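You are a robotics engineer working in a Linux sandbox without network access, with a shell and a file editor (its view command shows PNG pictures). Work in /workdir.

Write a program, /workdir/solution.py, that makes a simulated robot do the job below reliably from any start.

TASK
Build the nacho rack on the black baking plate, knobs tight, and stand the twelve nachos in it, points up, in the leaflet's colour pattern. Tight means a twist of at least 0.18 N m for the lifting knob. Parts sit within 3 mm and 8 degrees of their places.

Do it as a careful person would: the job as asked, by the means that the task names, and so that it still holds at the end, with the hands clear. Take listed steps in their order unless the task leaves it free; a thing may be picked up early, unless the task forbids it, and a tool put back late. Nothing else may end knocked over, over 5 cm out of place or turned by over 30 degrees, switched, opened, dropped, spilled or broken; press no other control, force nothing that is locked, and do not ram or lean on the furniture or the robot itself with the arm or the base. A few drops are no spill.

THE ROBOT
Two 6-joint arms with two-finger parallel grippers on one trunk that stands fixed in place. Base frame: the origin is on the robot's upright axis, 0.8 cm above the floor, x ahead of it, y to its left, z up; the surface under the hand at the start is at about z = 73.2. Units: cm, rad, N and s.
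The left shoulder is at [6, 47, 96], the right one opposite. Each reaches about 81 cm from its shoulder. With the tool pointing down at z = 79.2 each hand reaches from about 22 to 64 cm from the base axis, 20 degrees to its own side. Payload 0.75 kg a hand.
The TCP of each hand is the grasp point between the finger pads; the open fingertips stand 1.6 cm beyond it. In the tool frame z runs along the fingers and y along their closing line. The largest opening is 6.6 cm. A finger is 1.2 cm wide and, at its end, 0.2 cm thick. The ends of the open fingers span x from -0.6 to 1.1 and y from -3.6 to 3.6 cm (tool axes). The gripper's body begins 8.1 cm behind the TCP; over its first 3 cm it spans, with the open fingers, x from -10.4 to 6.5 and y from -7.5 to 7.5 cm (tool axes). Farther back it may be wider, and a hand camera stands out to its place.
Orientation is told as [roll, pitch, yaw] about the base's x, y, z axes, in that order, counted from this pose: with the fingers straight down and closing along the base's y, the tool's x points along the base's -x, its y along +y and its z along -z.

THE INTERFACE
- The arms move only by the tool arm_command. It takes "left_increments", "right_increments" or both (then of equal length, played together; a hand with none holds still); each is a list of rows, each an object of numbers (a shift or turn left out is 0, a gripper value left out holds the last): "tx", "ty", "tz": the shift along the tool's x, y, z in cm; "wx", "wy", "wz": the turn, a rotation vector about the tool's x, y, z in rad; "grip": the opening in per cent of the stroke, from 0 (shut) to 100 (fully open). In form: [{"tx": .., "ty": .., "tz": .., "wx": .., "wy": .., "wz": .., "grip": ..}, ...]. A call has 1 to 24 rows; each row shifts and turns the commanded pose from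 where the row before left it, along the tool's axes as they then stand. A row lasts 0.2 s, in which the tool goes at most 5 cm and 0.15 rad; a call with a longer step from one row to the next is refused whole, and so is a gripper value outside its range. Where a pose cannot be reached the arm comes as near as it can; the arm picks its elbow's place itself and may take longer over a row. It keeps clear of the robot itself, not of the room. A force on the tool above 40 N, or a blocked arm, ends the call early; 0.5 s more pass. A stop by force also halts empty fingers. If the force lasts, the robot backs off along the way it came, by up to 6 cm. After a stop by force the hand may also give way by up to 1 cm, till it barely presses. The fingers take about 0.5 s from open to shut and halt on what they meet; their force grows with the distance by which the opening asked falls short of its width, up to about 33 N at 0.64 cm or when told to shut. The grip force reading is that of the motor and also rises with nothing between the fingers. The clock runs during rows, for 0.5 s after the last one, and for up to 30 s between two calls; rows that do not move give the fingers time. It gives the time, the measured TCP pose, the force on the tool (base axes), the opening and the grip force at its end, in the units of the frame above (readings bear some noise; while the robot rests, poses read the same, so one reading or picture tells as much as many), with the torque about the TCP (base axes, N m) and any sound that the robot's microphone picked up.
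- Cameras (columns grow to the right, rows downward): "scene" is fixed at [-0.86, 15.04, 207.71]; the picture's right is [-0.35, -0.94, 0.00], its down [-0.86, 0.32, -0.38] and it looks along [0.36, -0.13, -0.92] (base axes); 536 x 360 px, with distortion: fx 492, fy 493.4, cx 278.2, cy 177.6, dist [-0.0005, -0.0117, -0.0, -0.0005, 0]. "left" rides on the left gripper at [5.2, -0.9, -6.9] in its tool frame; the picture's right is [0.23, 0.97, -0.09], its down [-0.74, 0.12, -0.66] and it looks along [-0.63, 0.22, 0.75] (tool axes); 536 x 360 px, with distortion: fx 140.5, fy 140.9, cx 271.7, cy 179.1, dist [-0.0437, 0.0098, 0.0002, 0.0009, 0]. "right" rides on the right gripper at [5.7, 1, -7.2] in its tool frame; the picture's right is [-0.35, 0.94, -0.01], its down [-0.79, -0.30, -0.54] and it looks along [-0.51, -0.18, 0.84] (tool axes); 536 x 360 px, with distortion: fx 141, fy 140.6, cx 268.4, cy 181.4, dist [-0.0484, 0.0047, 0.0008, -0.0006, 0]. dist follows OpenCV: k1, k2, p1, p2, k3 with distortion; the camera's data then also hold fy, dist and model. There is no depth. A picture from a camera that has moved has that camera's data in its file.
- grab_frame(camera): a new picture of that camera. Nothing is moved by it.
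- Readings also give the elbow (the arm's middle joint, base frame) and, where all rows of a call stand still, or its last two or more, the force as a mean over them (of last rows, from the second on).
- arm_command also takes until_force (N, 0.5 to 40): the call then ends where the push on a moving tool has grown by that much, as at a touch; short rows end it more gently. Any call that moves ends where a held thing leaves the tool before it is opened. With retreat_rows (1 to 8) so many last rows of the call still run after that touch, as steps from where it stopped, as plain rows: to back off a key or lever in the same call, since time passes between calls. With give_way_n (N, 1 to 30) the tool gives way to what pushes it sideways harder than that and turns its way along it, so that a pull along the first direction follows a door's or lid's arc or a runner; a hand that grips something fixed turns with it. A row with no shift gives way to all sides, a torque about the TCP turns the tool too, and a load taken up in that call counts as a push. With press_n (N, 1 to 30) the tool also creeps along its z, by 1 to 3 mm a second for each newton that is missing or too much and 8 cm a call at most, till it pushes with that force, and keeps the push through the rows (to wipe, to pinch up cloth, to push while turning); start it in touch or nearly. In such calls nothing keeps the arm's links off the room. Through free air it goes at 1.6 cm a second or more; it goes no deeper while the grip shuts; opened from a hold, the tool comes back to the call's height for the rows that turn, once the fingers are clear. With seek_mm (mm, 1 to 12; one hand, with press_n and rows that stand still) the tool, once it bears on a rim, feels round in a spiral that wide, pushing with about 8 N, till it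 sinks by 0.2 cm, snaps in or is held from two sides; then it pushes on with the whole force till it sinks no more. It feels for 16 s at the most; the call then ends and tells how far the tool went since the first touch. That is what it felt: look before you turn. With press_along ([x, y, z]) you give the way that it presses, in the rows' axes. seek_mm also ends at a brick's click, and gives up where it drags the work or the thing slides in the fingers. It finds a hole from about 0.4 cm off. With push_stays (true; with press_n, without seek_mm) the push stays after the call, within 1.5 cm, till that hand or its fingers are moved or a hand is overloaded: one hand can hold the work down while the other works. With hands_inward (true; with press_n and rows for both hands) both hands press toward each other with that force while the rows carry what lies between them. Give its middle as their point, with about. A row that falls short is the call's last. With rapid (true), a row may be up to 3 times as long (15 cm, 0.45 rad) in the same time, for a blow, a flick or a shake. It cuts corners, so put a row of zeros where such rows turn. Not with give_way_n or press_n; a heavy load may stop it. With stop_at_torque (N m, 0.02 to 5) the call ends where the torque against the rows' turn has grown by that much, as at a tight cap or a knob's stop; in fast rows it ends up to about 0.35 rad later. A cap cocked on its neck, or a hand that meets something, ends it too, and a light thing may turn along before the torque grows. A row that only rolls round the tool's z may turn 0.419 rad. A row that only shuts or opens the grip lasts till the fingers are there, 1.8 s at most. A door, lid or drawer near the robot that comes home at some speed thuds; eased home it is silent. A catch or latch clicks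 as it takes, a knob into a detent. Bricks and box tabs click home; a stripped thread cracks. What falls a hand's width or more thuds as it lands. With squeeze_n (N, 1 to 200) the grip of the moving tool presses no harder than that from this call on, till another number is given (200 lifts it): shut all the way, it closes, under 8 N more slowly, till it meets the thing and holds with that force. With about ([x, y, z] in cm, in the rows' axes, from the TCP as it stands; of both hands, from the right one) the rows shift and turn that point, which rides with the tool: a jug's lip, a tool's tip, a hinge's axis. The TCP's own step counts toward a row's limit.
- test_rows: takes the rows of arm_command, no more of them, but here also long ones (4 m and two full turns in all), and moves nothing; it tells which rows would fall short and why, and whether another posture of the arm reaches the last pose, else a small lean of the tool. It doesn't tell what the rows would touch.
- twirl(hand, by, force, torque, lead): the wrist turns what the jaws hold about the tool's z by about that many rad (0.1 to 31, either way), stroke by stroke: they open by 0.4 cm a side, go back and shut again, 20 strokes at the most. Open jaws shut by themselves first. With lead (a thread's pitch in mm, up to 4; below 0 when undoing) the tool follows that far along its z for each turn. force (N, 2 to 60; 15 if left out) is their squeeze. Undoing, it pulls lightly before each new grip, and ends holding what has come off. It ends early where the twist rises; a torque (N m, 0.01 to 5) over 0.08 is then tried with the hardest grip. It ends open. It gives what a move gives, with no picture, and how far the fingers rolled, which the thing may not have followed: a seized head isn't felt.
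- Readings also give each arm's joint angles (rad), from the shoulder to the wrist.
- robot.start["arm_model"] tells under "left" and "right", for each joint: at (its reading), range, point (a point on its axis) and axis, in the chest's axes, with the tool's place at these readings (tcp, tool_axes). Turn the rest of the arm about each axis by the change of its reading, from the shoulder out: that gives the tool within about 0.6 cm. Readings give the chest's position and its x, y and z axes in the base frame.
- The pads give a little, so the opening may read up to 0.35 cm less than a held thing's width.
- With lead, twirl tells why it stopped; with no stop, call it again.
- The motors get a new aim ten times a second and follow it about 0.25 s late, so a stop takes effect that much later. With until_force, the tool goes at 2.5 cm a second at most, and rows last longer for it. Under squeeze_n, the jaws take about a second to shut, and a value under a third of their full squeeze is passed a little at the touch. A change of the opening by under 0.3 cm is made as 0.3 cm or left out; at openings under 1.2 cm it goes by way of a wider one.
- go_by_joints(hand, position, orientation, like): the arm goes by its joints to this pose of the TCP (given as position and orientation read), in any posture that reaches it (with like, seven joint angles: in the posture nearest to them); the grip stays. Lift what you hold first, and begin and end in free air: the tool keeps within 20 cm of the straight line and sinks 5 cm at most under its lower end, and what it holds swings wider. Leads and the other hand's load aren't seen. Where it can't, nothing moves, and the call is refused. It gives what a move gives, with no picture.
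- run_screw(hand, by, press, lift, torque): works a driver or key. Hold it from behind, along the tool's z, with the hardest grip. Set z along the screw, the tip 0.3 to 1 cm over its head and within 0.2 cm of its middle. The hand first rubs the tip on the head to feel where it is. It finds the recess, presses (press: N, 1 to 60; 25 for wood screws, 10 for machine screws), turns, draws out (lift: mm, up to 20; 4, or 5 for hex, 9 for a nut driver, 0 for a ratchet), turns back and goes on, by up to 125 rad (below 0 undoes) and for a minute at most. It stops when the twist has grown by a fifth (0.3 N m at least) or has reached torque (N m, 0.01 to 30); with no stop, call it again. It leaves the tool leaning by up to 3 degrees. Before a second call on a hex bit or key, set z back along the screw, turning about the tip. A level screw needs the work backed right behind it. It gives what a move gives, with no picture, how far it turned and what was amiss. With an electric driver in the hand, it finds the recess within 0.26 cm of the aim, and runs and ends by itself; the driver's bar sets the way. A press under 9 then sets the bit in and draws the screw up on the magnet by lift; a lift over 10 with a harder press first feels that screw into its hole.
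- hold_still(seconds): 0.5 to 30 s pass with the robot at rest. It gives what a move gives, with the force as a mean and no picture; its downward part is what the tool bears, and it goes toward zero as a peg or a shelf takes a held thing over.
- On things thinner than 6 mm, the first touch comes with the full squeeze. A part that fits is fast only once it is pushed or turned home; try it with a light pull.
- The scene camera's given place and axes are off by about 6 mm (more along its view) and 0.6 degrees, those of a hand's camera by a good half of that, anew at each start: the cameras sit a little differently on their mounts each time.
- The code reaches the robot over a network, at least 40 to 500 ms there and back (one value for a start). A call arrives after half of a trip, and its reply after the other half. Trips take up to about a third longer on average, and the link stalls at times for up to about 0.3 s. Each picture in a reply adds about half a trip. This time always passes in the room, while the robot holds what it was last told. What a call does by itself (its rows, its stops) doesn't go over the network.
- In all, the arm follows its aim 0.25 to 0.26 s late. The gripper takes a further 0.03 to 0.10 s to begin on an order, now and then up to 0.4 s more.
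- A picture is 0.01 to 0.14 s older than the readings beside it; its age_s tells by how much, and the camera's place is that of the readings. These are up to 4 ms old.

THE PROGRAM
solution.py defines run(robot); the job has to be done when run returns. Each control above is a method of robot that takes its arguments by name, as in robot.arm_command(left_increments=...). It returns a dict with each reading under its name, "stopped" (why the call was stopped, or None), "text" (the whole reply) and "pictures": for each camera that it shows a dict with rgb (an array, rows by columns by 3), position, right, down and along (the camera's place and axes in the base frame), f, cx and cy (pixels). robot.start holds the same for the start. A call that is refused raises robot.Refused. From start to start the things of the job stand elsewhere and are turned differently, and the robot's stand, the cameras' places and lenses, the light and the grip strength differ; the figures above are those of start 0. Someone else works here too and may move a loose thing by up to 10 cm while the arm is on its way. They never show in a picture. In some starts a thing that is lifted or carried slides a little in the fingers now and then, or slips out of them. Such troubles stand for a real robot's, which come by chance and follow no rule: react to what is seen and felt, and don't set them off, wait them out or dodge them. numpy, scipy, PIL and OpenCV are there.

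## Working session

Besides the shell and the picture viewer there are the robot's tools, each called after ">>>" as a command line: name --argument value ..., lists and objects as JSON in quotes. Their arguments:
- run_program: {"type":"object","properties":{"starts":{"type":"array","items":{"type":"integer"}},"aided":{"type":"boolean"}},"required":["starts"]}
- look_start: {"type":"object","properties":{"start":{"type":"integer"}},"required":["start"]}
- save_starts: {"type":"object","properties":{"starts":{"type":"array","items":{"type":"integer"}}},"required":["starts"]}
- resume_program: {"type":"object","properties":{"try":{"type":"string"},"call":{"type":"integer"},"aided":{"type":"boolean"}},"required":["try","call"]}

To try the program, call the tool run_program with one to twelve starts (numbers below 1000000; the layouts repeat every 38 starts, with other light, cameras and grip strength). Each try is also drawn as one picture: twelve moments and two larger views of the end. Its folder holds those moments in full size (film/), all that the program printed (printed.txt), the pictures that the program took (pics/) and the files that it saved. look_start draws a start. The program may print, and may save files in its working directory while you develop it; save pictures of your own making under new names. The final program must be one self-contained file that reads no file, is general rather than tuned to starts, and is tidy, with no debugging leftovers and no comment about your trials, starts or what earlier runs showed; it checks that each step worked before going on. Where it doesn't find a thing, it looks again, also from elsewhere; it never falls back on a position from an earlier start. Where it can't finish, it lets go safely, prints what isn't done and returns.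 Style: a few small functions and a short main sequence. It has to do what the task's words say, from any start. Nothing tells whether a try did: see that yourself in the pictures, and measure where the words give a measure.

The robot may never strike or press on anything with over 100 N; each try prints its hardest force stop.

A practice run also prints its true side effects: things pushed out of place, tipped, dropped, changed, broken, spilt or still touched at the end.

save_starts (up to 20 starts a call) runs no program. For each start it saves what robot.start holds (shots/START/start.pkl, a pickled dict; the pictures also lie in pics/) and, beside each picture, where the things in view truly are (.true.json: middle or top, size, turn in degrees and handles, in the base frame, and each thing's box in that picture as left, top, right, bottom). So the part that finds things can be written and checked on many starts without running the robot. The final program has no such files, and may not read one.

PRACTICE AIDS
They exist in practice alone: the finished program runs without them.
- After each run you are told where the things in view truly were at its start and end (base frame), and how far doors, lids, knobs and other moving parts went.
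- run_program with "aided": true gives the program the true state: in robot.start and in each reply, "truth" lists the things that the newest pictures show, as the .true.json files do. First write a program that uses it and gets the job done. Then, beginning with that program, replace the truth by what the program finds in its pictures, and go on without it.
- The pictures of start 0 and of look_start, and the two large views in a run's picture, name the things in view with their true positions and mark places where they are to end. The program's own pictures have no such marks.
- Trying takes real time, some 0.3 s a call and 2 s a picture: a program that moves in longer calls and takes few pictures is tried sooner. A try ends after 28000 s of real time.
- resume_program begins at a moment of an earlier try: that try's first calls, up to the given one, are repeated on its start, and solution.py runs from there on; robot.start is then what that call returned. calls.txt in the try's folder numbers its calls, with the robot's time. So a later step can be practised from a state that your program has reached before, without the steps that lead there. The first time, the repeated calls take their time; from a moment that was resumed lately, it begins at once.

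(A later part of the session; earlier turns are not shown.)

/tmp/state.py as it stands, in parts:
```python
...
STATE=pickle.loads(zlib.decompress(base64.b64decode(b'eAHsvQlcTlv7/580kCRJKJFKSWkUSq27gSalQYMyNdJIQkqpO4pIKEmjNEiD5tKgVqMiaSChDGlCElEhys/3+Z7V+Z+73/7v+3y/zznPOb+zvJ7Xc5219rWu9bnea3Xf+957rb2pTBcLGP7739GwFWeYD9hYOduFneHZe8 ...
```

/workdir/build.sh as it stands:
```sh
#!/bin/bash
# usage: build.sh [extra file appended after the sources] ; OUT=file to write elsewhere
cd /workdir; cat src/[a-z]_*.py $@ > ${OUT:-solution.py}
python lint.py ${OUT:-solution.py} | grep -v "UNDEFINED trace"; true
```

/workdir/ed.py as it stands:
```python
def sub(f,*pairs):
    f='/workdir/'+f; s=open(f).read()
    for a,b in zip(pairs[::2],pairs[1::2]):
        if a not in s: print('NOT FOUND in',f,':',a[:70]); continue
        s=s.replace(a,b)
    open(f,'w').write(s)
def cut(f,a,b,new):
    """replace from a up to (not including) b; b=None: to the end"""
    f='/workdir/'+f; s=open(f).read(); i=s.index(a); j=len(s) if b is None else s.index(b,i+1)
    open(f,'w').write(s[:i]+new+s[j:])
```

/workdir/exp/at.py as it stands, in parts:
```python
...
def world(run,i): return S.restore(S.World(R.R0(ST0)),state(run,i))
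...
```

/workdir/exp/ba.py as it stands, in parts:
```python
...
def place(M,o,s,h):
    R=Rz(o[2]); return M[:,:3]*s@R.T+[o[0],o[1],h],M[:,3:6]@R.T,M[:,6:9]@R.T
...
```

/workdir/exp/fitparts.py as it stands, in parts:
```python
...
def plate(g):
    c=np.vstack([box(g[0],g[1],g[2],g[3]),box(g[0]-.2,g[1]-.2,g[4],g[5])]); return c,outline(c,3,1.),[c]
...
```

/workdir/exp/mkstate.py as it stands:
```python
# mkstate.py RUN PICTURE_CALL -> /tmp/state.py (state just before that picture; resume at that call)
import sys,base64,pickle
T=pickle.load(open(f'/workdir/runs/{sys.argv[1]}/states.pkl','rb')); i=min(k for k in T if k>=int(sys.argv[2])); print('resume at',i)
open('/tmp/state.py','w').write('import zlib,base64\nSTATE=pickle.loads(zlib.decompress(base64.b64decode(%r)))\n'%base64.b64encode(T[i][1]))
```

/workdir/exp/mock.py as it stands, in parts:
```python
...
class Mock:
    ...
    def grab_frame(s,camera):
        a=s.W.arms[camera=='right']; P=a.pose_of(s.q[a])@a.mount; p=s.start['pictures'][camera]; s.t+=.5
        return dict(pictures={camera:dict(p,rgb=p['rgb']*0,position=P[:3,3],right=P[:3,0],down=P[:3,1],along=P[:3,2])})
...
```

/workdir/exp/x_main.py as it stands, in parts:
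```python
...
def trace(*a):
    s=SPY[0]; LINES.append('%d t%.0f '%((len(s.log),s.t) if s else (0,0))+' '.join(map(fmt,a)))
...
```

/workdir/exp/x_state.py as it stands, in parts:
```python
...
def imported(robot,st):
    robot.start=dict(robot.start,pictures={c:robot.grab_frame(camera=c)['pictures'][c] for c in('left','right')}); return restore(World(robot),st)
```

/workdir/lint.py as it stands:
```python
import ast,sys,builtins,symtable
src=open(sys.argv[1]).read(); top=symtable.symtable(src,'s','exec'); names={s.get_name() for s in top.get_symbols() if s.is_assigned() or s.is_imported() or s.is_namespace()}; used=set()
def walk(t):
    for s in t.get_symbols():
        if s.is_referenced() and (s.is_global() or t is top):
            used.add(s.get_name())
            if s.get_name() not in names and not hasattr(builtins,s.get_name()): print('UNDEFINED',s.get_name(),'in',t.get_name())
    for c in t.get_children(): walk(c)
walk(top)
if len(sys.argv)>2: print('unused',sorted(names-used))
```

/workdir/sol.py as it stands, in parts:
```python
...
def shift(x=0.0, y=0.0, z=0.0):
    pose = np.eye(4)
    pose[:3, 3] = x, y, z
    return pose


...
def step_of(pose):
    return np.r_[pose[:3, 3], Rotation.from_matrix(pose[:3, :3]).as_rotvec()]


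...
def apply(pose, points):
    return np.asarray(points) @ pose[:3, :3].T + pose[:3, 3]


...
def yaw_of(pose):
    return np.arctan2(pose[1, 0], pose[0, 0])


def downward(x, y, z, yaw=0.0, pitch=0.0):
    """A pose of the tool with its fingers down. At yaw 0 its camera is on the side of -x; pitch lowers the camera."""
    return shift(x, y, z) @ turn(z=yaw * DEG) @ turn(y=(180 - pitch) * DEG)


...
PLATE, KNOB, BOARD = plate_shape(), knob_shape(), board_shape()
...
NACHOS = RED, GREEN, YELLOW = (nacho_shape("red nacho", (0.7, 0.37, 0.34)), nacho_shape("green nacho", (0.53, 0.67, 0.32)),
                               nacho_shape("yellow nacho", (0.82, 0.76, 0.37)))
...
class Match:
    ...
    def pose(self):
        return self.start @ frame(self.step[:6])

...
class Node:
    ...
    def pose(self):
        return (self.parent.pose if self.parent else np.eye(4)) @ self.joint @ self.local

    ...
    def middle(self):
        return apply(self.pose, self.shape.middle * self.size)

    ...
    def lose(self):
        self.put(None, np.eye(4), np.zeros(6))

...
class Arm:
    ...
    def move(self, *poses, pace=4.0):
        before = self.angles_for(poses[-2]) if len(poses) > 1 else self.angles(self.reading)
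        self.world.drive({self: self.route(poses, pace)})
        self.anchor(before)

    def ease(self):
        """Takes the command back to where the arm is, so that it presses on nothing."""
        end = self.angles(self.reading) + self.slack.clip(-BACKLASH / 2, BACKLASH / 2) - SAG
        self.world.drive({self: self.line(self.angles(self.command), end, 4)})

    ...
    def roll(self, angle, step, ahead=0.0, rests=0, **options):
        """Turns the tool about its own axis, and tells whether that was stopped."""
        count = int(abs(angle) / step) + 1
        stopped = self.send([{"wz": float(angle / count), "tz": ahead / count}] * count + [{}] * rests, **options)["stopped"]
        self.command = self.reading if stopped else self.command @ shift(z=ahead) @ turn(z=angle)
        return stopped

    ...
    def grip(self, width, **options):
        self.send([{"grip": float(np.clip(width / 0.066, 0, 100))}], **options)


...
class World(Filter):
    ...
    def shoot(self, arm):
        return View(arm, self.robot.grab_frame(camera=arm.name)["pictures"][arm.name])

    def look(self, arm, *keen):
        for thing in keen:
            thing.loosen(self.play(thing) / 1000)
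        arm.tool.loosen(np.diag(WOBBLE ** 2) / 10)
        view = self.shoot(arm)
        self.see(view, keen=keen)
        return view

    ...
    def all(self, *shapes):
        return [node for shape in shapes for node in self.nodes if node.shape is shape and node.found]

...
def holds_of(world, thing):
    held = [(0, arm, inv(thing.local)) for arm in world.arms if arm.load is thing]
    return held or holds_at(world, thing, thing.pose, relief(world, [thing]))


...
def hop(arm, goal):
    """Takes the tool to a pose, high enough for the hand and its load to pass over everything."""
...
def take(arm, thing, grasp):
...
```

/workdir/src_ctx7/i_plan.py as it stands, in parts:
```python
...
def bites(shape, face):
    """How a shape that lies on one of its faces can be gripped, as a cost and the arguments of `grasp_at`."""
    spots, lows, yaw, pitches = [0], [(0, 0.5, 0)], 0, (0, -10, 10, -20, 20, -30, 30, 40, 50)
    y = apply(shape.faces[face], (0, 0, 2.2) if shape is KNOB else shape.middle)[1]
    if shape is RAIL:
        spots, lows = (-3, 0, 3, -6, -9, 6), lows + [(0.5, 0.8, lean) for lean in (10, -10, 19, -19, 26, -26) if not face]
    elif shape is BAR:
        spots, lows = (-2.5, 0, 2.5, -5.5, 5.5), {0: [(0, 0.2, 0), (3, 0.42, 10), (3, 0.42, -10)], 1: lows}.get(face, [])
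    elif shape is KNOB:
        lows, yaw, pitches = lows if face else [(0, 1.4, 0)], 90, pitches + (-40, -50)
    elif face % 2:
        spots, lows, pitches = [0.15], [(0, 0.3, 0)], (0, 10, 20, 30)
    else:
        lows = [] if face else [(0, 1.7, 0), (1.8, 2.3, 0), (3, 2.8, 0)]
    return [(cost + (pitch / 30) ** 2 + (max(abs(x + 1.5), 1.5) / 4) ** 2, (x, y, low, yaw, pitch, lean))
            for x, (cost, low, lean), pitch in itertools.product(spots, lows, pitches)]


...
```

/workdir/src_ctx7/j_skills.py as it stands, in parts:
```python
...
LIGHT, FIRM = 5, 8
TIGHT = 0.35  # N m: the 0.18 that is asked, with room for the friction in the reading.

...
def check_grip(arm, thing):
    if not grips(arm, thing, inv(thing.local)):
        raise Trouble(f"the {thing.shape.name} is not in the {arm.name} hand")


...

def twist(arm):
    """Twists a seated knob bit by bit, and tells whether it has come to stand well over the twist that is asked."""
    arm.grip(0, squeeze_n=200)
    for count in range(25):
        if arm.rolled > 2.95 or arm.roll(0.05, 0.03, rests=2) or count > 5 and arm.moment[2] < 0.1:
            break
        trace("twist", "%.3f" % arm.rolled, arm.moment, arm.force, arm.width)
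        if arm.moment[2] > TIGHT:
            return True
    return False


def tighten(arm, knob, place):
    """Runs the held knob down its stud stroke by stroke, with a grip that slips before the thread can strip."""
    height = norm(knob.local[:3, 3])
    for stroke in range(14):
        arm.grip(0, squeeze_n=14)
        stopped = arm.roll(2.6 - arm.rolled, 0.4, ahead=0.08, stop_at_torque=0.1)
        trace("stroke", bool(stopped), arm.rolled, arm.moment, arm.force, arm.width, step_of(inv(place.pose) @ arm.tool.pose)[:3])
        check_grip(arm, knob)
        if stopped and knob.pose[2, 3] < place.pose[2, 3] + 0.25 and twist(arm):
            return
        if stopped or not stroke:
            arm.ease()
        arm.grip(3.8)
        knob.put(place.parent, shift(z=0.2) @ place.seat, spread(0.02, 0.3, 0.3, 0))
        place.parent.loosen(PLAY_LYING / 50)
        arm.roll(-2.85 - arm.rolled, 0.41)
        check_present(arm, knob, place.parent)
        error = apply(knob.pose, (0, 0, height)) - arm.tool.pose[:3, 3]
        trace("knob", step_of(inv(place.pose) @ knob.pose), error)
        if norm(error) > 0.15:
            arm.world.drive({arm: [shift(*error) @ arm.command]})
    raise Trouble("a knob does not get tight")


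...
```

```bash
cd /workdir
grep " stroke " runs/024_start0/trace.txt | head -9 | cut -c1-60;  grep " stroke " runs/024_start21/trace.txt | head -22 | cut -c1-60; cat > exp/x_knob.py <<'E'
def job(robot):
    W=imported(robot,STATE); arm=min(W.arms,key=lambda a:a.tool.pose[2,3]); o=arm.other
    knob=min(W.all(KNOB),key=lambda k:norm(k.middle-arm.tool.pose[:3,3]))
    def T(name): return min((t for t in W.reply['truth'] if name in t['name']),key=lambda t:norm(np.subtract(t['centre'],knob.middle)),default=None)
    def ang(): return int(T('knob')['yaw']-T('plate')['yaw'])%360
    n=0
    for t in sorted(W.all(*NACHOS),key=lambda t:norm(t.middle-o.shoulder)):
        h=[g for c,a,g in holds_of(W,t) if a is o]
        if h and n<5 and t.middle[1]*o.side>0:
            take(o,t,h[0]); o.move(shift(z=5)@o.tool.pose); hop(o,downward(30,-60,W.level+9,60)); o.grip(6.6); t.lose(); n+=1
    W.shoot(o); W.shoot(arm); robot.grab_frame(camera='scene'); o.grip(6.6); print(n,T('knob'))
    OFF=knob.middle[:2]-T('knob')['centre'][:2]
    def centre(height=2.93,dx=0,roll=-1.5):
        arm.ease(); arm.grip(3.8); arm.roll(roll-arm.rolled,.41)
        for _ in range(3):
            at=np.r_[np.array(T('knob')['centre'][:2])+OFF,knob.pose[2,3]+height]
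            e=at-apply(arm.tool.pose,(dx,0,0))
            if norm(e)>.15: arm.move(shift(*e)@arm.tool.pose,pace=1)
    def slow(name,n,step,end):
        arm.grip(0,squeeze_n=200); out=[]; M=[]
        for _ in range(n):
            arm.roll(step,abs(step)/2.5,rests=2); out.append('%d:%d'%(ang(),100*arm.moment[2])); M.append(arm.moment[2])
            if end(M): break
        print(name,'w',arm.width,'h %.2f'%(arm.tool.pose[2,3]-knob.pose[2,3]),' '.join(out),'P',T('plate')['yaw'])
    for h,step in((2.93,.07),(2.93,.07),(2.3,.07),(2.3,.25),(2.93,.25)):
        for k in range(3):
            centre(h,roll=-2.8); arm.grip(0,squeeze_n=14); st=arm.roll(5.2,.4,stop_at_torque=.1); print('stroke',bool(st),ang())
            if st: break
        centre(h); slow('up',int(1.8/step),step,lambda M:min(M[-int(.27/step)-1:])>.29 and len(M)>1)
        centre(h,roll=1.5); slow('down',28,-.12,lambda M:len(M)>4 and min(M[-4:])>-.07)
E
```

```text
340 t456 stroke False 2.59 [0.14 0.24 0.05] [-1.70 1.60 9.10
347 t468 stroke False 2.59 [0.15 0.03 0.02] [0.90 -1.00 1.00
353 t481 stroke False 2.59 [0.19 0.01 0.01] [5.00 -5.40 0.40
359 t493 stroke False 2.59 [-0.01 -0.07 0.03] [0.80 -0.10 0.
365 t505 stroke False 2.58 [0.08 0.08 0.03] [2.30 -1.90 -0.2
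371 t516 stroke False 2.59 [0.16 0.15 0.04] [6.00 -6.60 -0.2
377 t530 stroke False 2.58 [0.11 -0.02 0.07] [4.20 -4.00 0.1
383 t543 stroke True 2.42 [-0.06 -0.10 -0.15] [-3.90 2.00 -0
398 t565 stroke True -2.77 [0.03 0.04 -0.13] [2.60 -0.70 0.9
397 t521 stroke False 2.59 [-0.05 0.07 0.05] [-5.90 -6.80 12
404 t535 stroke False 2.59 [0.18 0.02 0.03] [-2.30 -1.30 0.6
410 t545 stroke False 2.59 [0.13 -0.05 0.04] [-3.70 -3.50 -0
416 t557 stroke False 2.59 [0.12 0.09 0.05] [0.80 0.30 -0.10
421 t567 stroke False 2.59 [0.15 0.01 0.03] [-0.70 -1.40 1.6
426 t579 stroke False 2.59 [0.08 0.08 0.03] [-0.70 -2.70 0.8
431 t588 stroke True -0.72 [-0.04 -0.04 -0.14] [-1.40 -1.50 
462 t630 stroke True -2.77 [0.10 -0.04 -0.18] [-1.40 -2.50 -
501 t681 stroke False 2.59 [0.22 0.11 0.01] [-3.70 4.00 3.50
508 t693 stroke False 2.60 [0.09 0.11 0.03] [2.50 -2.90 -0.8
514 t704 stroke False 2.59 [0.12 -0.06 0.01] [-0.90 2.10 0.5
520 t714 stroke False 2.59 [-0.03 -0.05 0.02] [-0.80 1.50 0.
526 t725 stroke False 2.59 [-0.18 0.12 0.08] [-1.60 3.10 0.2
532 t737 stroke False 2.59 [0.00 0.13 0.00] [0.20 -0.70 3.00
538 t748 stroke True -0.38 [0.07 0.13 -0.03] [2.10 -1.80 -0.
546 t758 stroke True -1.76 [0.06 0.18 -0.04] [0.90 -1.40 0.6
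560 t776 stroke True -2.75 [0.00 -0.07 -0.20] [-0.30 0.30 0.
576 t795 stroke True -2.78 [-0.01 0.07 -0.14] [0.20 -0.10 -0
591 t813 stroke True -2.77 [-0.06 -0.03 -0.21] [0.70 1.20 0.
606 t830 stroke True -2.79 [-0.08 -0.04 -0.19] [0.00 1.00 0.
```

```bash
cd /workdir && python exp/mkstate.py 024_start0 379; ./build.sh exp/x_main.py exp/x_state.py /tmp/state.py exp/x_knob.py
```

```text
resume at 380
```

>>> resume_program --try "024_start0" --call 380 --aided true

```text
start 0: the program ran to its end; ended at 634 s after 77 calls; force stops 0; side effects: nr chip4 on the floor; nr chip9 on the floor; nr chip11 on the floor; nr chip3 on the floor; nr chip7 on the floor; picture: runs/030_start0/film.png
truly, at the start (base frame, cm): baking plate middle [51.2, 2.1, 75.2], turned -100.0 degrees; slotted rail middle [34.1, 12.5, 74.0], turned -96.0 degrees; slotted rail middle [31.7, -15.1, 74.0], turned -92.0 degrees; slotted rail middle [64.8, 18.0, 74.0], turned -84.0 degrees; slotted rail middle [38.0, -7.4, 74.0], turned -105.0 degrees; clamp bar middle [44.4, 38.2, 73.6], turned -114.0 degrees; clamp bar middle [32.5, -35.2, 73.6], turned -2.0 degrees; spinach nacho middle [50.4, 28.8, 75.7], turned 74.0 degrees; spinach nacho middle [49.2, -24.4, 75.3], turned 41.0 degrees; spinach nacho middle [56.3, -31.3, 75.7], turned 50.0 degrees; spinach nacho middle [57.8, -23.8, 75.7], turned 50.0 degrees; beetroot nacho middle [53.5, -29.0, 75.7], turned 50.0 degrees; beetroot nacho middle [60.6, -26.2, 75.7], turned -130.0 degrees; beetroot nacho middle [53.9, 27.8, 75.7], turned 75.0 degrees; beetroot nacho middle [48.5, 22.4, 75.7], turned 74.0 degrees; corn nacho middle [55.7, 20.3, 75.7], turned -106.0 degrees
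truly, at the end (base frame, cm): baking plate middle [43.8, 0.5, 75.2], turned -99.0 degrees; slotted rail middle [45.4, 0.2, 74.6], turned -99.0 degrees; slotted rail middle [42.1, 0.9, 74.6], turned -99.0 degrees; slotted rail middle [49.0, -0.2, 74.6], turned -99.0 degrees; slotted rail middle [38.5, 1.3, 74.6], turned -99.0 degrees; clamp bar middle [45.2, 9.6, 75.7], turned -99.0 degrees; clamp bar middle [42.4, -8.5, 75.7], turned -99.0 degrees; spinach nacho middle [50.4, 28.8, 75.7], turned 74.0 degrees; spinach nacho middle [44.7, -68.8, -0.7], turned 60.0 degrees; spinach nacho middle [27.5, -57.9, -0.5], turned 54.0 degrees; beetroot nacho middle [18.9, -52.5, -0.7], turned 45.0 degrees; beetroot nacho middle [60.3, -26.0, 75.7], turned -130.0 degrees; beetroot nacho middle [53.9, 27.8, 75.7], turned 75.0 degrees; beetroot nacho middle [48.5, 22.4, 75.7], turned 74.0 degrees; corn nacho middle [55.7, 20.3, 75.7], turned -106.0 degrees; corn nacho middle [52.1, 21.3, 75.7], turned -106.0 degrees
5 None
EXC TypeError("'NoneType' object is not subscriptable")
calls 77 t 634 cpu 2
```

```bash
cd /workdir && sed -i "s/^    W.shoot(o); W.shoot(arm); robot/    hop(o,downward(30,-15,W.level+13,150,30)); W.shoot(o); hop(o,downward(52,-22,W.level+14,10,15)); W.shoot(arm); robot/" exp/x_knob.py; ./build.sh exp/x_main.py exp/x_state.py /tmp/state.py exp/x_knob.py
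```

```text
(no output)
```

>>> resume_program --try "024_start0" --call 380 --aided true

```text
start 0: the program ran to its end; ended at 1024 s after 320 calls; force stops 0; side effects: nr chip4 on the floor; nr chip9 on the floor; nr chip11 on the floor; nr chip3 on the floor; nr chip7 on the floor; nr knob1 is still touched; picture: runs/031_start0/film.png
truly, at the start (base frame, cm): baking plate middle [51.2, 2.1, 75.2], turned -100.0 degrees; slotted rail middle [34.1, 12.5, 74.0], turned -96.0 degrees; slotted rail middle [31.7, -15.1, 74.0], turned -92.0 degrees; slotted rail middle [64.8, 18.0, 74.0], turned -84.0 degrees; slotted rail middle [38.0, -7.4, 74.0], turned -105.0 degrees; clamp bar middle [44.4, 38.2, 73.6], turned -114.0 degrees; clamp bar middle [32.5, -35.2, 73.6], turned -2.0 degrees; spinach nacho middle [50.4, 28.8, 75.7], turned 74.0 degrees; spinach nacho middle [49.2, -24.4, 75.3], turned 41.0 degrees; spinach nacho middle [56.3, -31.3, 75.7], turned 50.0 degrees; spinach nacho middle [57.8, -23.8, 75.7], turned 50.0 degrees; beetroot nacho middle [53.5, -29.0, 75.7], turned 50.0 degrees; beetroot nacho middle [60.6, -26.2, 75.7], turned -130.0 degrees; beetroot nacho middle [53.9, 27.8, 75.7], turned 75.0 degrees; beetroot nacho middle [48.5, 22.4, 75.7], turned 74.0 degrees; corn nacho middle [55.7, 20.3, 75.7], turned -106.0 degrees
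truly, at the end (base frame, cm): baking plate middle [43.3, 1.9, 75.2], turned -91.0 degrees; slotted rail middle [45.0, 1.8, 74.6], turned -91.0 degrees; slotted rail middle [41.5, 2.0, 74.6], turned -91.0 degrees; slotted rail middle [48.5, 1.9, 74.6], turned -91.0 degrees; slotted rail middle [37.9, 1.9, 74.6], turned -91.0 degrees; clamp bar middle [43.5, 11.1, 75.7], turned -91.0 degrees; clamp bar middle [43.1, -7.3, 75.7], turned -91.0 degrees; spinach nacho middle [50.4, 28.8, 75.7], turned 74.0 degrees; spinach nacho middle [32.4, -63.1, -0.3], turned 66.0 degrees; beetroot nacho middle [32.8, -61.6, -0.5], turned 50.0 degrees; beetroot nacho middle [60.7, -26.1, 75.7], turned -129.0 degrees; beetroot nacho middle [53.9, 27.8, 75.7], turned 75.0 degrees; beetroot nacho middle [48.5, 22.4, 75.7], turned 74.0 degrees; corn nacho middle [55.7, 20.3, 75.7], turned -106.0 degrees; corn nacho middle [52.1, 21.3, 75.7], turned -106.0 degrees; corn nacho middle [57.5, 26.7, 75.7], turned 74.0 degrees
5 {'name': 'lifting knob', 'centre': [45.2, 9.6, 77.5], 'size': [2.4, 2.4, 2.6], 'yaw': -163.0, 'tilt': 0, 'foot_top_z': [76.2, 78.8]}
stroke True 7
up w 2.29 h 3.01 4:1 0:4 357:20 353:8 349:6 345:6 342:18 337:1 333:4 329:3 325:-1 321:6 317:4 313:6 309:15 305:5 301:4 298:13 294:16 290:16 287:18 286:38 286:28 285:26 285:21 P -98.0
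down w 2.29 h 3.00 287:-32 294:-21 300:-12 307:-11 314:-13 321:-5 328:0 335:-3 342:-2 P -98.0
stroke True 343
up w 2.29 h 3.01 343:23 340:19 335:4 332:19 332:28 332:35 331:26 331:26 330:22 329:28 326:17 322:17 320:28 319:28 315:20 312:30 311:26 311:25 310:22 310:36 310:30 309:27 309:21 309:26 308:35 P -98.0
down w 2.26 h 2.96 308:-27 309:-28 316:-16 322:-25 323:-23 323:-24 324:-44 324:-22 325:-28 329:-28 335:-14 341:-24 348:-21 355:-14 2:-16 10:-15 17:-4 24:-5 31:-2 38:-3 P -96.0
stroke True 357
up w 2.26 h 2.35 354:22 350:28 347:32 343:36 340:34 336:42 P -95.0
down w 2.29 h 2.51 341:-24 346:-19 353:-20 0:-11 7:-10 14:-5 22:-5 29:-5 36:-6 P -94.0
stroke True 348
up w 2.26 h 2.33 336:15 322:30 319:19 310:39 309:30 P -95.0
down w 2.23 h 2.42 309:-38 310:-47 312:-41 312:-27 313:-40 317:-24 323:-23 331:-12 336:-32 344:-28 350:-23 357:-16 4:-10 12:-9 19:-6 26:-6 33:-8 40:-2 47:-5 54:-5 61:-5 P -92.0
stroke True 1
up w 2.29 h 2.88 350:24 338:28 335:23 335:32 334:34 P -92.0
down w 2.29 h 2.90 336:-27 344:-13 350:-14 357:-14 4:-15 11:-3 18:-6 25:-7 32:1 39:-7 46:-4 52:-4 60:-5 66:-5 P -91.0
calls 320 t 1024 cpu 3
```

```bash
cd /workdir
python - <<'E'
from ed import *
cut('src/j_skills.py','def twist(arm):','        if stopped or not stroke:','''def twist(arm, plate):
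    """Twists a seated knob bit by bit with the hardest grip, unless the plate turns along. Tells the twist that it bears."""
    arm.grip(0, squeeze_n=200)
    start, twists = plate.pose, collections.deque([0] * 4, 4)
    for _ in range(12):
        if np.mean(twists) < TIGHT[0] and abs(yaw_of(inv(start) @ plate.pose)) < 0.1:
            arm.roll(0.12, 0.045, rests=2)
            twists.append(arm.moment[2])
            trace("twist", "%.3f" % arm.rolled, arm.moment, arm.force, arm.width)
            if twists[-1] > 0.2:
                arm.world.look(arm, plate)
    return np.mean(twists)


def tighten(arm, knob, place):
    """Runs the held knob down its stud stroke by stroke, with a grip that slips before the thread can strip."""
    height, wanted = norm(knob.local[:3, 3]), iter(TIGHT)
    for stroke in range(18):
        arm.grip(0, squeeze_n=16)
        stopped = arm.roll(2.6 - arm.rolled, 0.4, ahead=0.08, stop_at_torque=0.1)
        trace("stroke", bool(stopped), arm.rolled, arm.moment, arm.force, arm.width, step_of(inv(place.pose) @ arm.tool.pose)[:3])
        check_grip(arm, knob)
        seated = stopped and knob.pose[2, 3] < place.pose[2, 3] + 0.3
        if seated and arm.rolled < 1.4 and twist(arm, place.parent) >= next(wanted, TIGHT[-1]):
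            return
''')
sub('src/j_skills.py','''TIGHT = 0.35  # N m: the 0.18 that is asked, with room for the friction in the reading.''','''# The twist to be read, in N m: well over what is asked, and nearer to it each time that the pads slip first.
TIGHT = 0.33, 0.29, 0.25, 0.21, 0.18''')
sub('src/i_plan.py','[(0, 1.4, 0)], 90','[(0, 0.8, 0)], 90')
E
exp/tt.sh 024_start0 436 446; for s in "5 272 281" "11 80 88" "21 188 207" "32 104 113" "32 236 250"; do echo == $s; exp/tt.sh 024_start$s | tail -14; done
```

```text
436 t616 twist -2.716 [0.07 0.09 0.37] [-1.60 0.80 0.80] 2.29
440 t621   see knob (38 0.63 0.97 0.66)
440 t621   see plate (378 0.43 0.76 3.44)
440 t621 left 0.08 [-0.06 0.03 0.01 -0.05 -0.08 -0.00]
440 t621 CARRY knob [40.58 -34.46 73.44] to [42.13 -8.20 76.33] right 0.14 [0.00 -0.00 2.93] [-0.00 0.00 -1.00]
445 t631   see knob (40 0.67 0.00 0.91)
445 t631 TROUBLE the knob is not where it was
== 5 272 281
272 t400 lower -0.08 [0.02 -0.03 0.00 -0.01 -0.32 0.37] [-0.60 2.00 2.50]
276 t404   see rail (135 0.92 0.99 8.29)
276 t404 left 0.04 [0.01 -0.00 0.00 0.00 0.00 0.17]
276 t404 CARRY rail [26.00 6.01 74.37] to [41.28 0.73 75.03] right 0.15 [-3.00 0.00 2.03] [0.00 0.00 -1.00]
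280 t412   see rail (146 1.00 0.00 1.91)
280 t412 TROUBLE the rail is not where it was
== 11 80 88
83 t163   see rail (112 0.77 1.00 8.73)
83 t163 left 0.16 [-0.10 0.08 0.00 0.00 0.00 -0.26]
83 t163 CARRY rail [34.19 23.29 73.99] to [34.00 34.00 73.99] left 0.55 [-0.00 0.00 2.03] [0.00 0.00 -1.00]
87 t172   see rail (118 0.81 0.19 2.47)
87 t172 TROUBLE the rail is not where it was
== 21 188 207
193 t263 close 3.01 0.35 [0.06 0.34 0.00 0.25 -0.73 0.01] [-1.90 5.20 1.00]
195 t264   see rail (146 1.00 0.90 1.78)
195 t264 close 1.56 0.10 [0.07 -0.07 0.00 0.23 -0.75 -0.11] [-2.00 3.30 1.30]
196 t266 close 1.15 0.17 [0.04 -0.16 -0.00 0.45 -0.50 -0.06] [-1.60 4.30 2.80]
197 t266 close 0.83 0.11 [-0.01 -0.10 -0.00 0.58 -0.24 0.14] [-0.30 3.40 2.50]
198 t267 close 0.40 0.10 [0.05 -0.08 -0.00 0.58 -0.25 0.14] [-0.90 2.20 2.90]
199 t268 close 0.16 0.06 [0.05 -0.01 0.00 0.98 -0.14 -0.16] [-1.60 3.70 2.10]
200 t269 close 0.05 0.17 [0.08 -0.14 -0.00 0.59 -0.13 -0.15] [-1.10 1.30 2.50]
201 t274 slid [-7.30 16.10 15.80] [0.82 0.25 -1.66 -0.90 0.89 -1.02]
203 t276   see rail (145 0.99 0.43 19.91)
203 t276 slid to [0.82 0.25 -0.01 0.00 0.00 -1.03]
203 t276 CARRY rail [25.23 -0.29 73.73] to [40.00 30.00 73.73] left 5.18 [3.44 0.00 2.03] [-0.17 0.00 -0.98]
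206 t286   see rail (94 0.64 0.00 19.72)
206 t286 TROUBLE the rail is not where it was
== 32 104 113
104 t182 !! stopped in row 3 (right hand): it sank and bears again, or is held from two sides
104 t182 seek stopped in row 3 (right hand): it sank and bears again, or is held from two sides
105 t182   see rail (39 0.27 0.84 5.11)
105 t182   see plate (46 0.17 0.90 2.99)
105 t182 lower -0.01 [0.11 -0.07 0.00 0.44 -0.61 -0.02] [-2.60 -2.50 2.60]
109 t188   see rail (97 0.66 1.00 1.17)
109 t188   see plate (91 0.33 0.95 3.25)
109 t188 left 0.08 [-0.06 0.04 0.04 -0.05 0.06 0.05]
109 t188 CARRY rail [20.25 -20.49 73.77] to [26.00 -16.00 73.77] right 6.63 [-0.00 -0.50 2.25] [0.00 0.33 -0.95]
112 t195   see rail (120 0.82 0.16 2.00)
112 t195 TROUBLE the rail is not where it was
== 32 236 250
236 t400 close 0.06 0.08 [-0.07 -0.04 0.00 0.08 0.11 -0.00] [-2.70 -2.10 0.80]
237 t402 close 0.06 0.08 [-0.07 -0.04 0.00 0.08 0.11 -0.00] [-1.90 -2.10 1.40]
238 t403 close -0.00 0.04 [-0.03 -0.03 0.00 0.08 0.11 -0.00] [-2.20 -2.00 1.80]
238 t403 lower 1.27 [-0.03 -0.03 0.00 0.08 0.11 -0.00] [-2.20 -2.00 1.80]
239 t404 lower 1.00 [0.00 0.02 0.00 0.09 0.10 -0.02] [-2.70 -4.60 3.40]
240 t405 lower 0.75 [0.05 -0.01 -0.00 -0.02 0.10 -0.06] [-1.70 -3.00 0.90]
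241 t406 lower 0.37 [0.04 -0.04 -0.00 -0.01 0.09 -0.08] [-2.50 -2.30 2.00]
242 t407 lower 0.07 [0.05 -0.05 0.00 -0.00 -0.02 -0.10] [-2.20 -2.40 3.30]
246 t412   see rail (132 0.92 1.00 1.47)
246 t412   see plate (142 0.34 0.93 4.58)
246 t412 left 0.06 [-0.01 0.04 0.02 -0.03 0.15 -0.02]
246 t412 CARRY rail [60.24 -3.13 73.78] to [54.00 -8.00 73.78] right 7.23 [-3.09 0.56 2.43] [0.34 -0.31 -0.89]
249 t418   see rail (131 0.95 0.00 2.60)
249 t418 TROUBLE the rail is not where it was
```

```bash
cd /workdir && wc -l src/*.py && cat build.sh
```

```text
    92 src/a_geometry.py
   175 src/b_shapes.py
   206 src/c_vision.py
   118 src/d_world.py
   174 src/e_arm.py
   115 src/f_scene.py
   132 src/g_find.py
   225 src/h_survey.py
   243 src/i_plan.py
   305 src/j_skills.py
   183 src/k_slide.py
   124 src/m_task.py
  2092 total
#!/bin/bash
# usage: build.sh [extra file appended after the sources] ; OUT=file to write elsewhere
cd /workdir; cat src/[a-z]_*.py $@ > ${OUT:-solution.py}
python lint.py ${OUT:-solution.py} | grep -v "UNDEFINED trace"; true
```

```bash
cd /workdir && cat src/m_task.py
```

```text
# ---------------------------------------------------------------- the job

ROUNDS = 15
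# The leaflet's pattern, from the far row to the near one and from left to right.
PATTERN = ((RED, GREEN, YELLOW), (YELLOW, RED, GREEN), (GREEN, RED, YELLOW), (YELLOW, GREEN, RED))


def nacho_places(world):
    return [(shape, Place(world.plate, shift(x, y, PLATE_TOP + RAIL_TOP - SLOT_DEPTH), SLOT_DEPTH))
            for y, row in zip(ROWS, PATTERN) for x, shape in zip(COLUMNS, row)]


def steps(world):
    """The leaflet's steps, each as pairs of a shape and its place."""
    plate, rails, bars = world.plate, PLATE_TOP + RAIL_TOP, PLATE_TOP + RAIL_TOP + BAR_TOP
    pins = (LONG_PIN_TOP, SHORT_PIN_TOP, SHORT_PIN_TOP, LONG_PIN_TOP)
    yield [(RAIL, Place(plate, shift(0, y, PLATE_TOP), top - PLATE_TOP)) for y, top in zip(ROWS, pins)]
    yield [(BAR, Place(plate, shift(x, 0, rails) @ turn(z=90 * DEG), STUD_TOP - rails)) for x in (-END, END)]
    yield [(KNOB, Place(plate, shift(x, 0, bars), STUD_TOP - bars)) for x in (-END, END)]
    for first in range(0, 12, 3):
        yield nacho_places(world)[first:first + 3]


def open_steps(world):
    """What each of the unfinished steps still wants."""
    wants = ([(shape, place) for shape, place in step if not place.sitter(shape)] for step in steps(world))
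    return [wanted for wanted in wants if wanted]


def spare_parts(world):
    settled = [place.sitter(shape) for step in steps(world) for shape, place in step]
    return [thing for thing in world.all(RAIL, BAR, KNOB, *NACHOS) if thing not in settled]


def easiest_way(world, things, wanted):
    """The best way to bring one of some things to a place that wants its shape; relays are the second choice."""
    for relayed in (False, True):
        jobs = [(thing, [place for shape, place in wanted if shape is thing.shape and not place.sitter(*NACHOS)])
                for thing in things]
        best = min((way_to(world, thing, places, relayed) for thing, places in jobs if places), key=cost_of, default=NO_WAY)
        if best.cost < RELAY_COST + 2:
            break
    return best


def urgent_way(world, wants):
    """The way for what is in a hand or lies astray on the plate: to its place if that is ready, or else aside."""
    spare, on_plate = spare_parts(world), swept(world.plate, world.plate.pose, 0)
    urgent = [thing for thing in spare if thing.held] or [thing for thing in spare if on_plate[cells_of(thing.points)].mean() > 0.1]
    ways = itertools.chain((easiest_way(world, urgent, wanted) for wanted in wants), (way_aside(world, thing) for thing in urgent))
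    return next((way for way in ways if way is not NO_WAY), NO_WAY)


def next_ways(world, wants):
    """The ways to go on, in order of preference. Loose nachos go before any board is slid."""
    yield urgent_way(world, wants)
    if not any(arm.load for arm in world.arms):
        shape, loose = wants[0][0][0], [thing for thing in spare_parts(world) if thing.parent.shape is not BOARD]
        yield easiest_way(world, loose, wants[0])
        for board in world.all(BOARD) if shape in NACHOS else []:
            fetch_board(world, board)
        for strip in [thing for thing in loose if thing.shape is shape in (RAIL, BAR) and thing.upright][:1]:
            fetch_strip(world, strip)
        yield from (easiest_way(world, spare_parts(world), wanted) for wanted in wants)


def build(world):
    if not world.plate.found:
        raise Trouble("the plate is not to be seen")
    fetch_plate(world)
    for _ in range(60):
        wants = open_steps(world)
        if not wants:
            return
        shape = wants[0][0][0]
        way = next((way for way in next_ways(world, wants if shape in NACHOS else wants[:1]) if way is not NO_WAY), None)
        if not way:
            break
        carry(world, way)
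    raise Trouble(f"no {shape.name} can be brought to its place")


def undone(world):
    """What is still to do, in words."""
    if not world.plate.found:
        return ["the plate is not to be seen"]
    gaps = [f"a {shape.name} is not in its place" for wanted in open_steps(world) for shape, _ in wanted]
    return gaps + ["a board is not back in its place" for _ in strayed_boards(world)]


def tidy(world):
    for board in strayed_boards(world):
        slide(world, board, world.homes[board])


def attempt(world, *actions):
    """Does some actions in turn, and tells whether they all worked."""
    try:
        for action in actions:
            action(world)
    except (Trouble, world.robot.Refused) as trouble:
        trace("TROUBLE", trouble)
        print("Trouble:", trouble)
        return False
    return True


def empty_hands(world):
    for arm in world.arms:
        if arm.load:
            lay_aside(world, arm.load)


def run(robot):
    world = World(robot)
    for _ in range(ROUNDS):
        if attempt(world, back_off, clear_hands, survey):
            if not undone(world):
                print("The rack is built and loaded.")
                return
            attempt(world, build, tidy)
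    attempt(world, back_off, empty_hands, tidy)
    attempt(world, back_off, make_way)
    print("Not done:", "; ".join(undone(world)) or "the last check")
```

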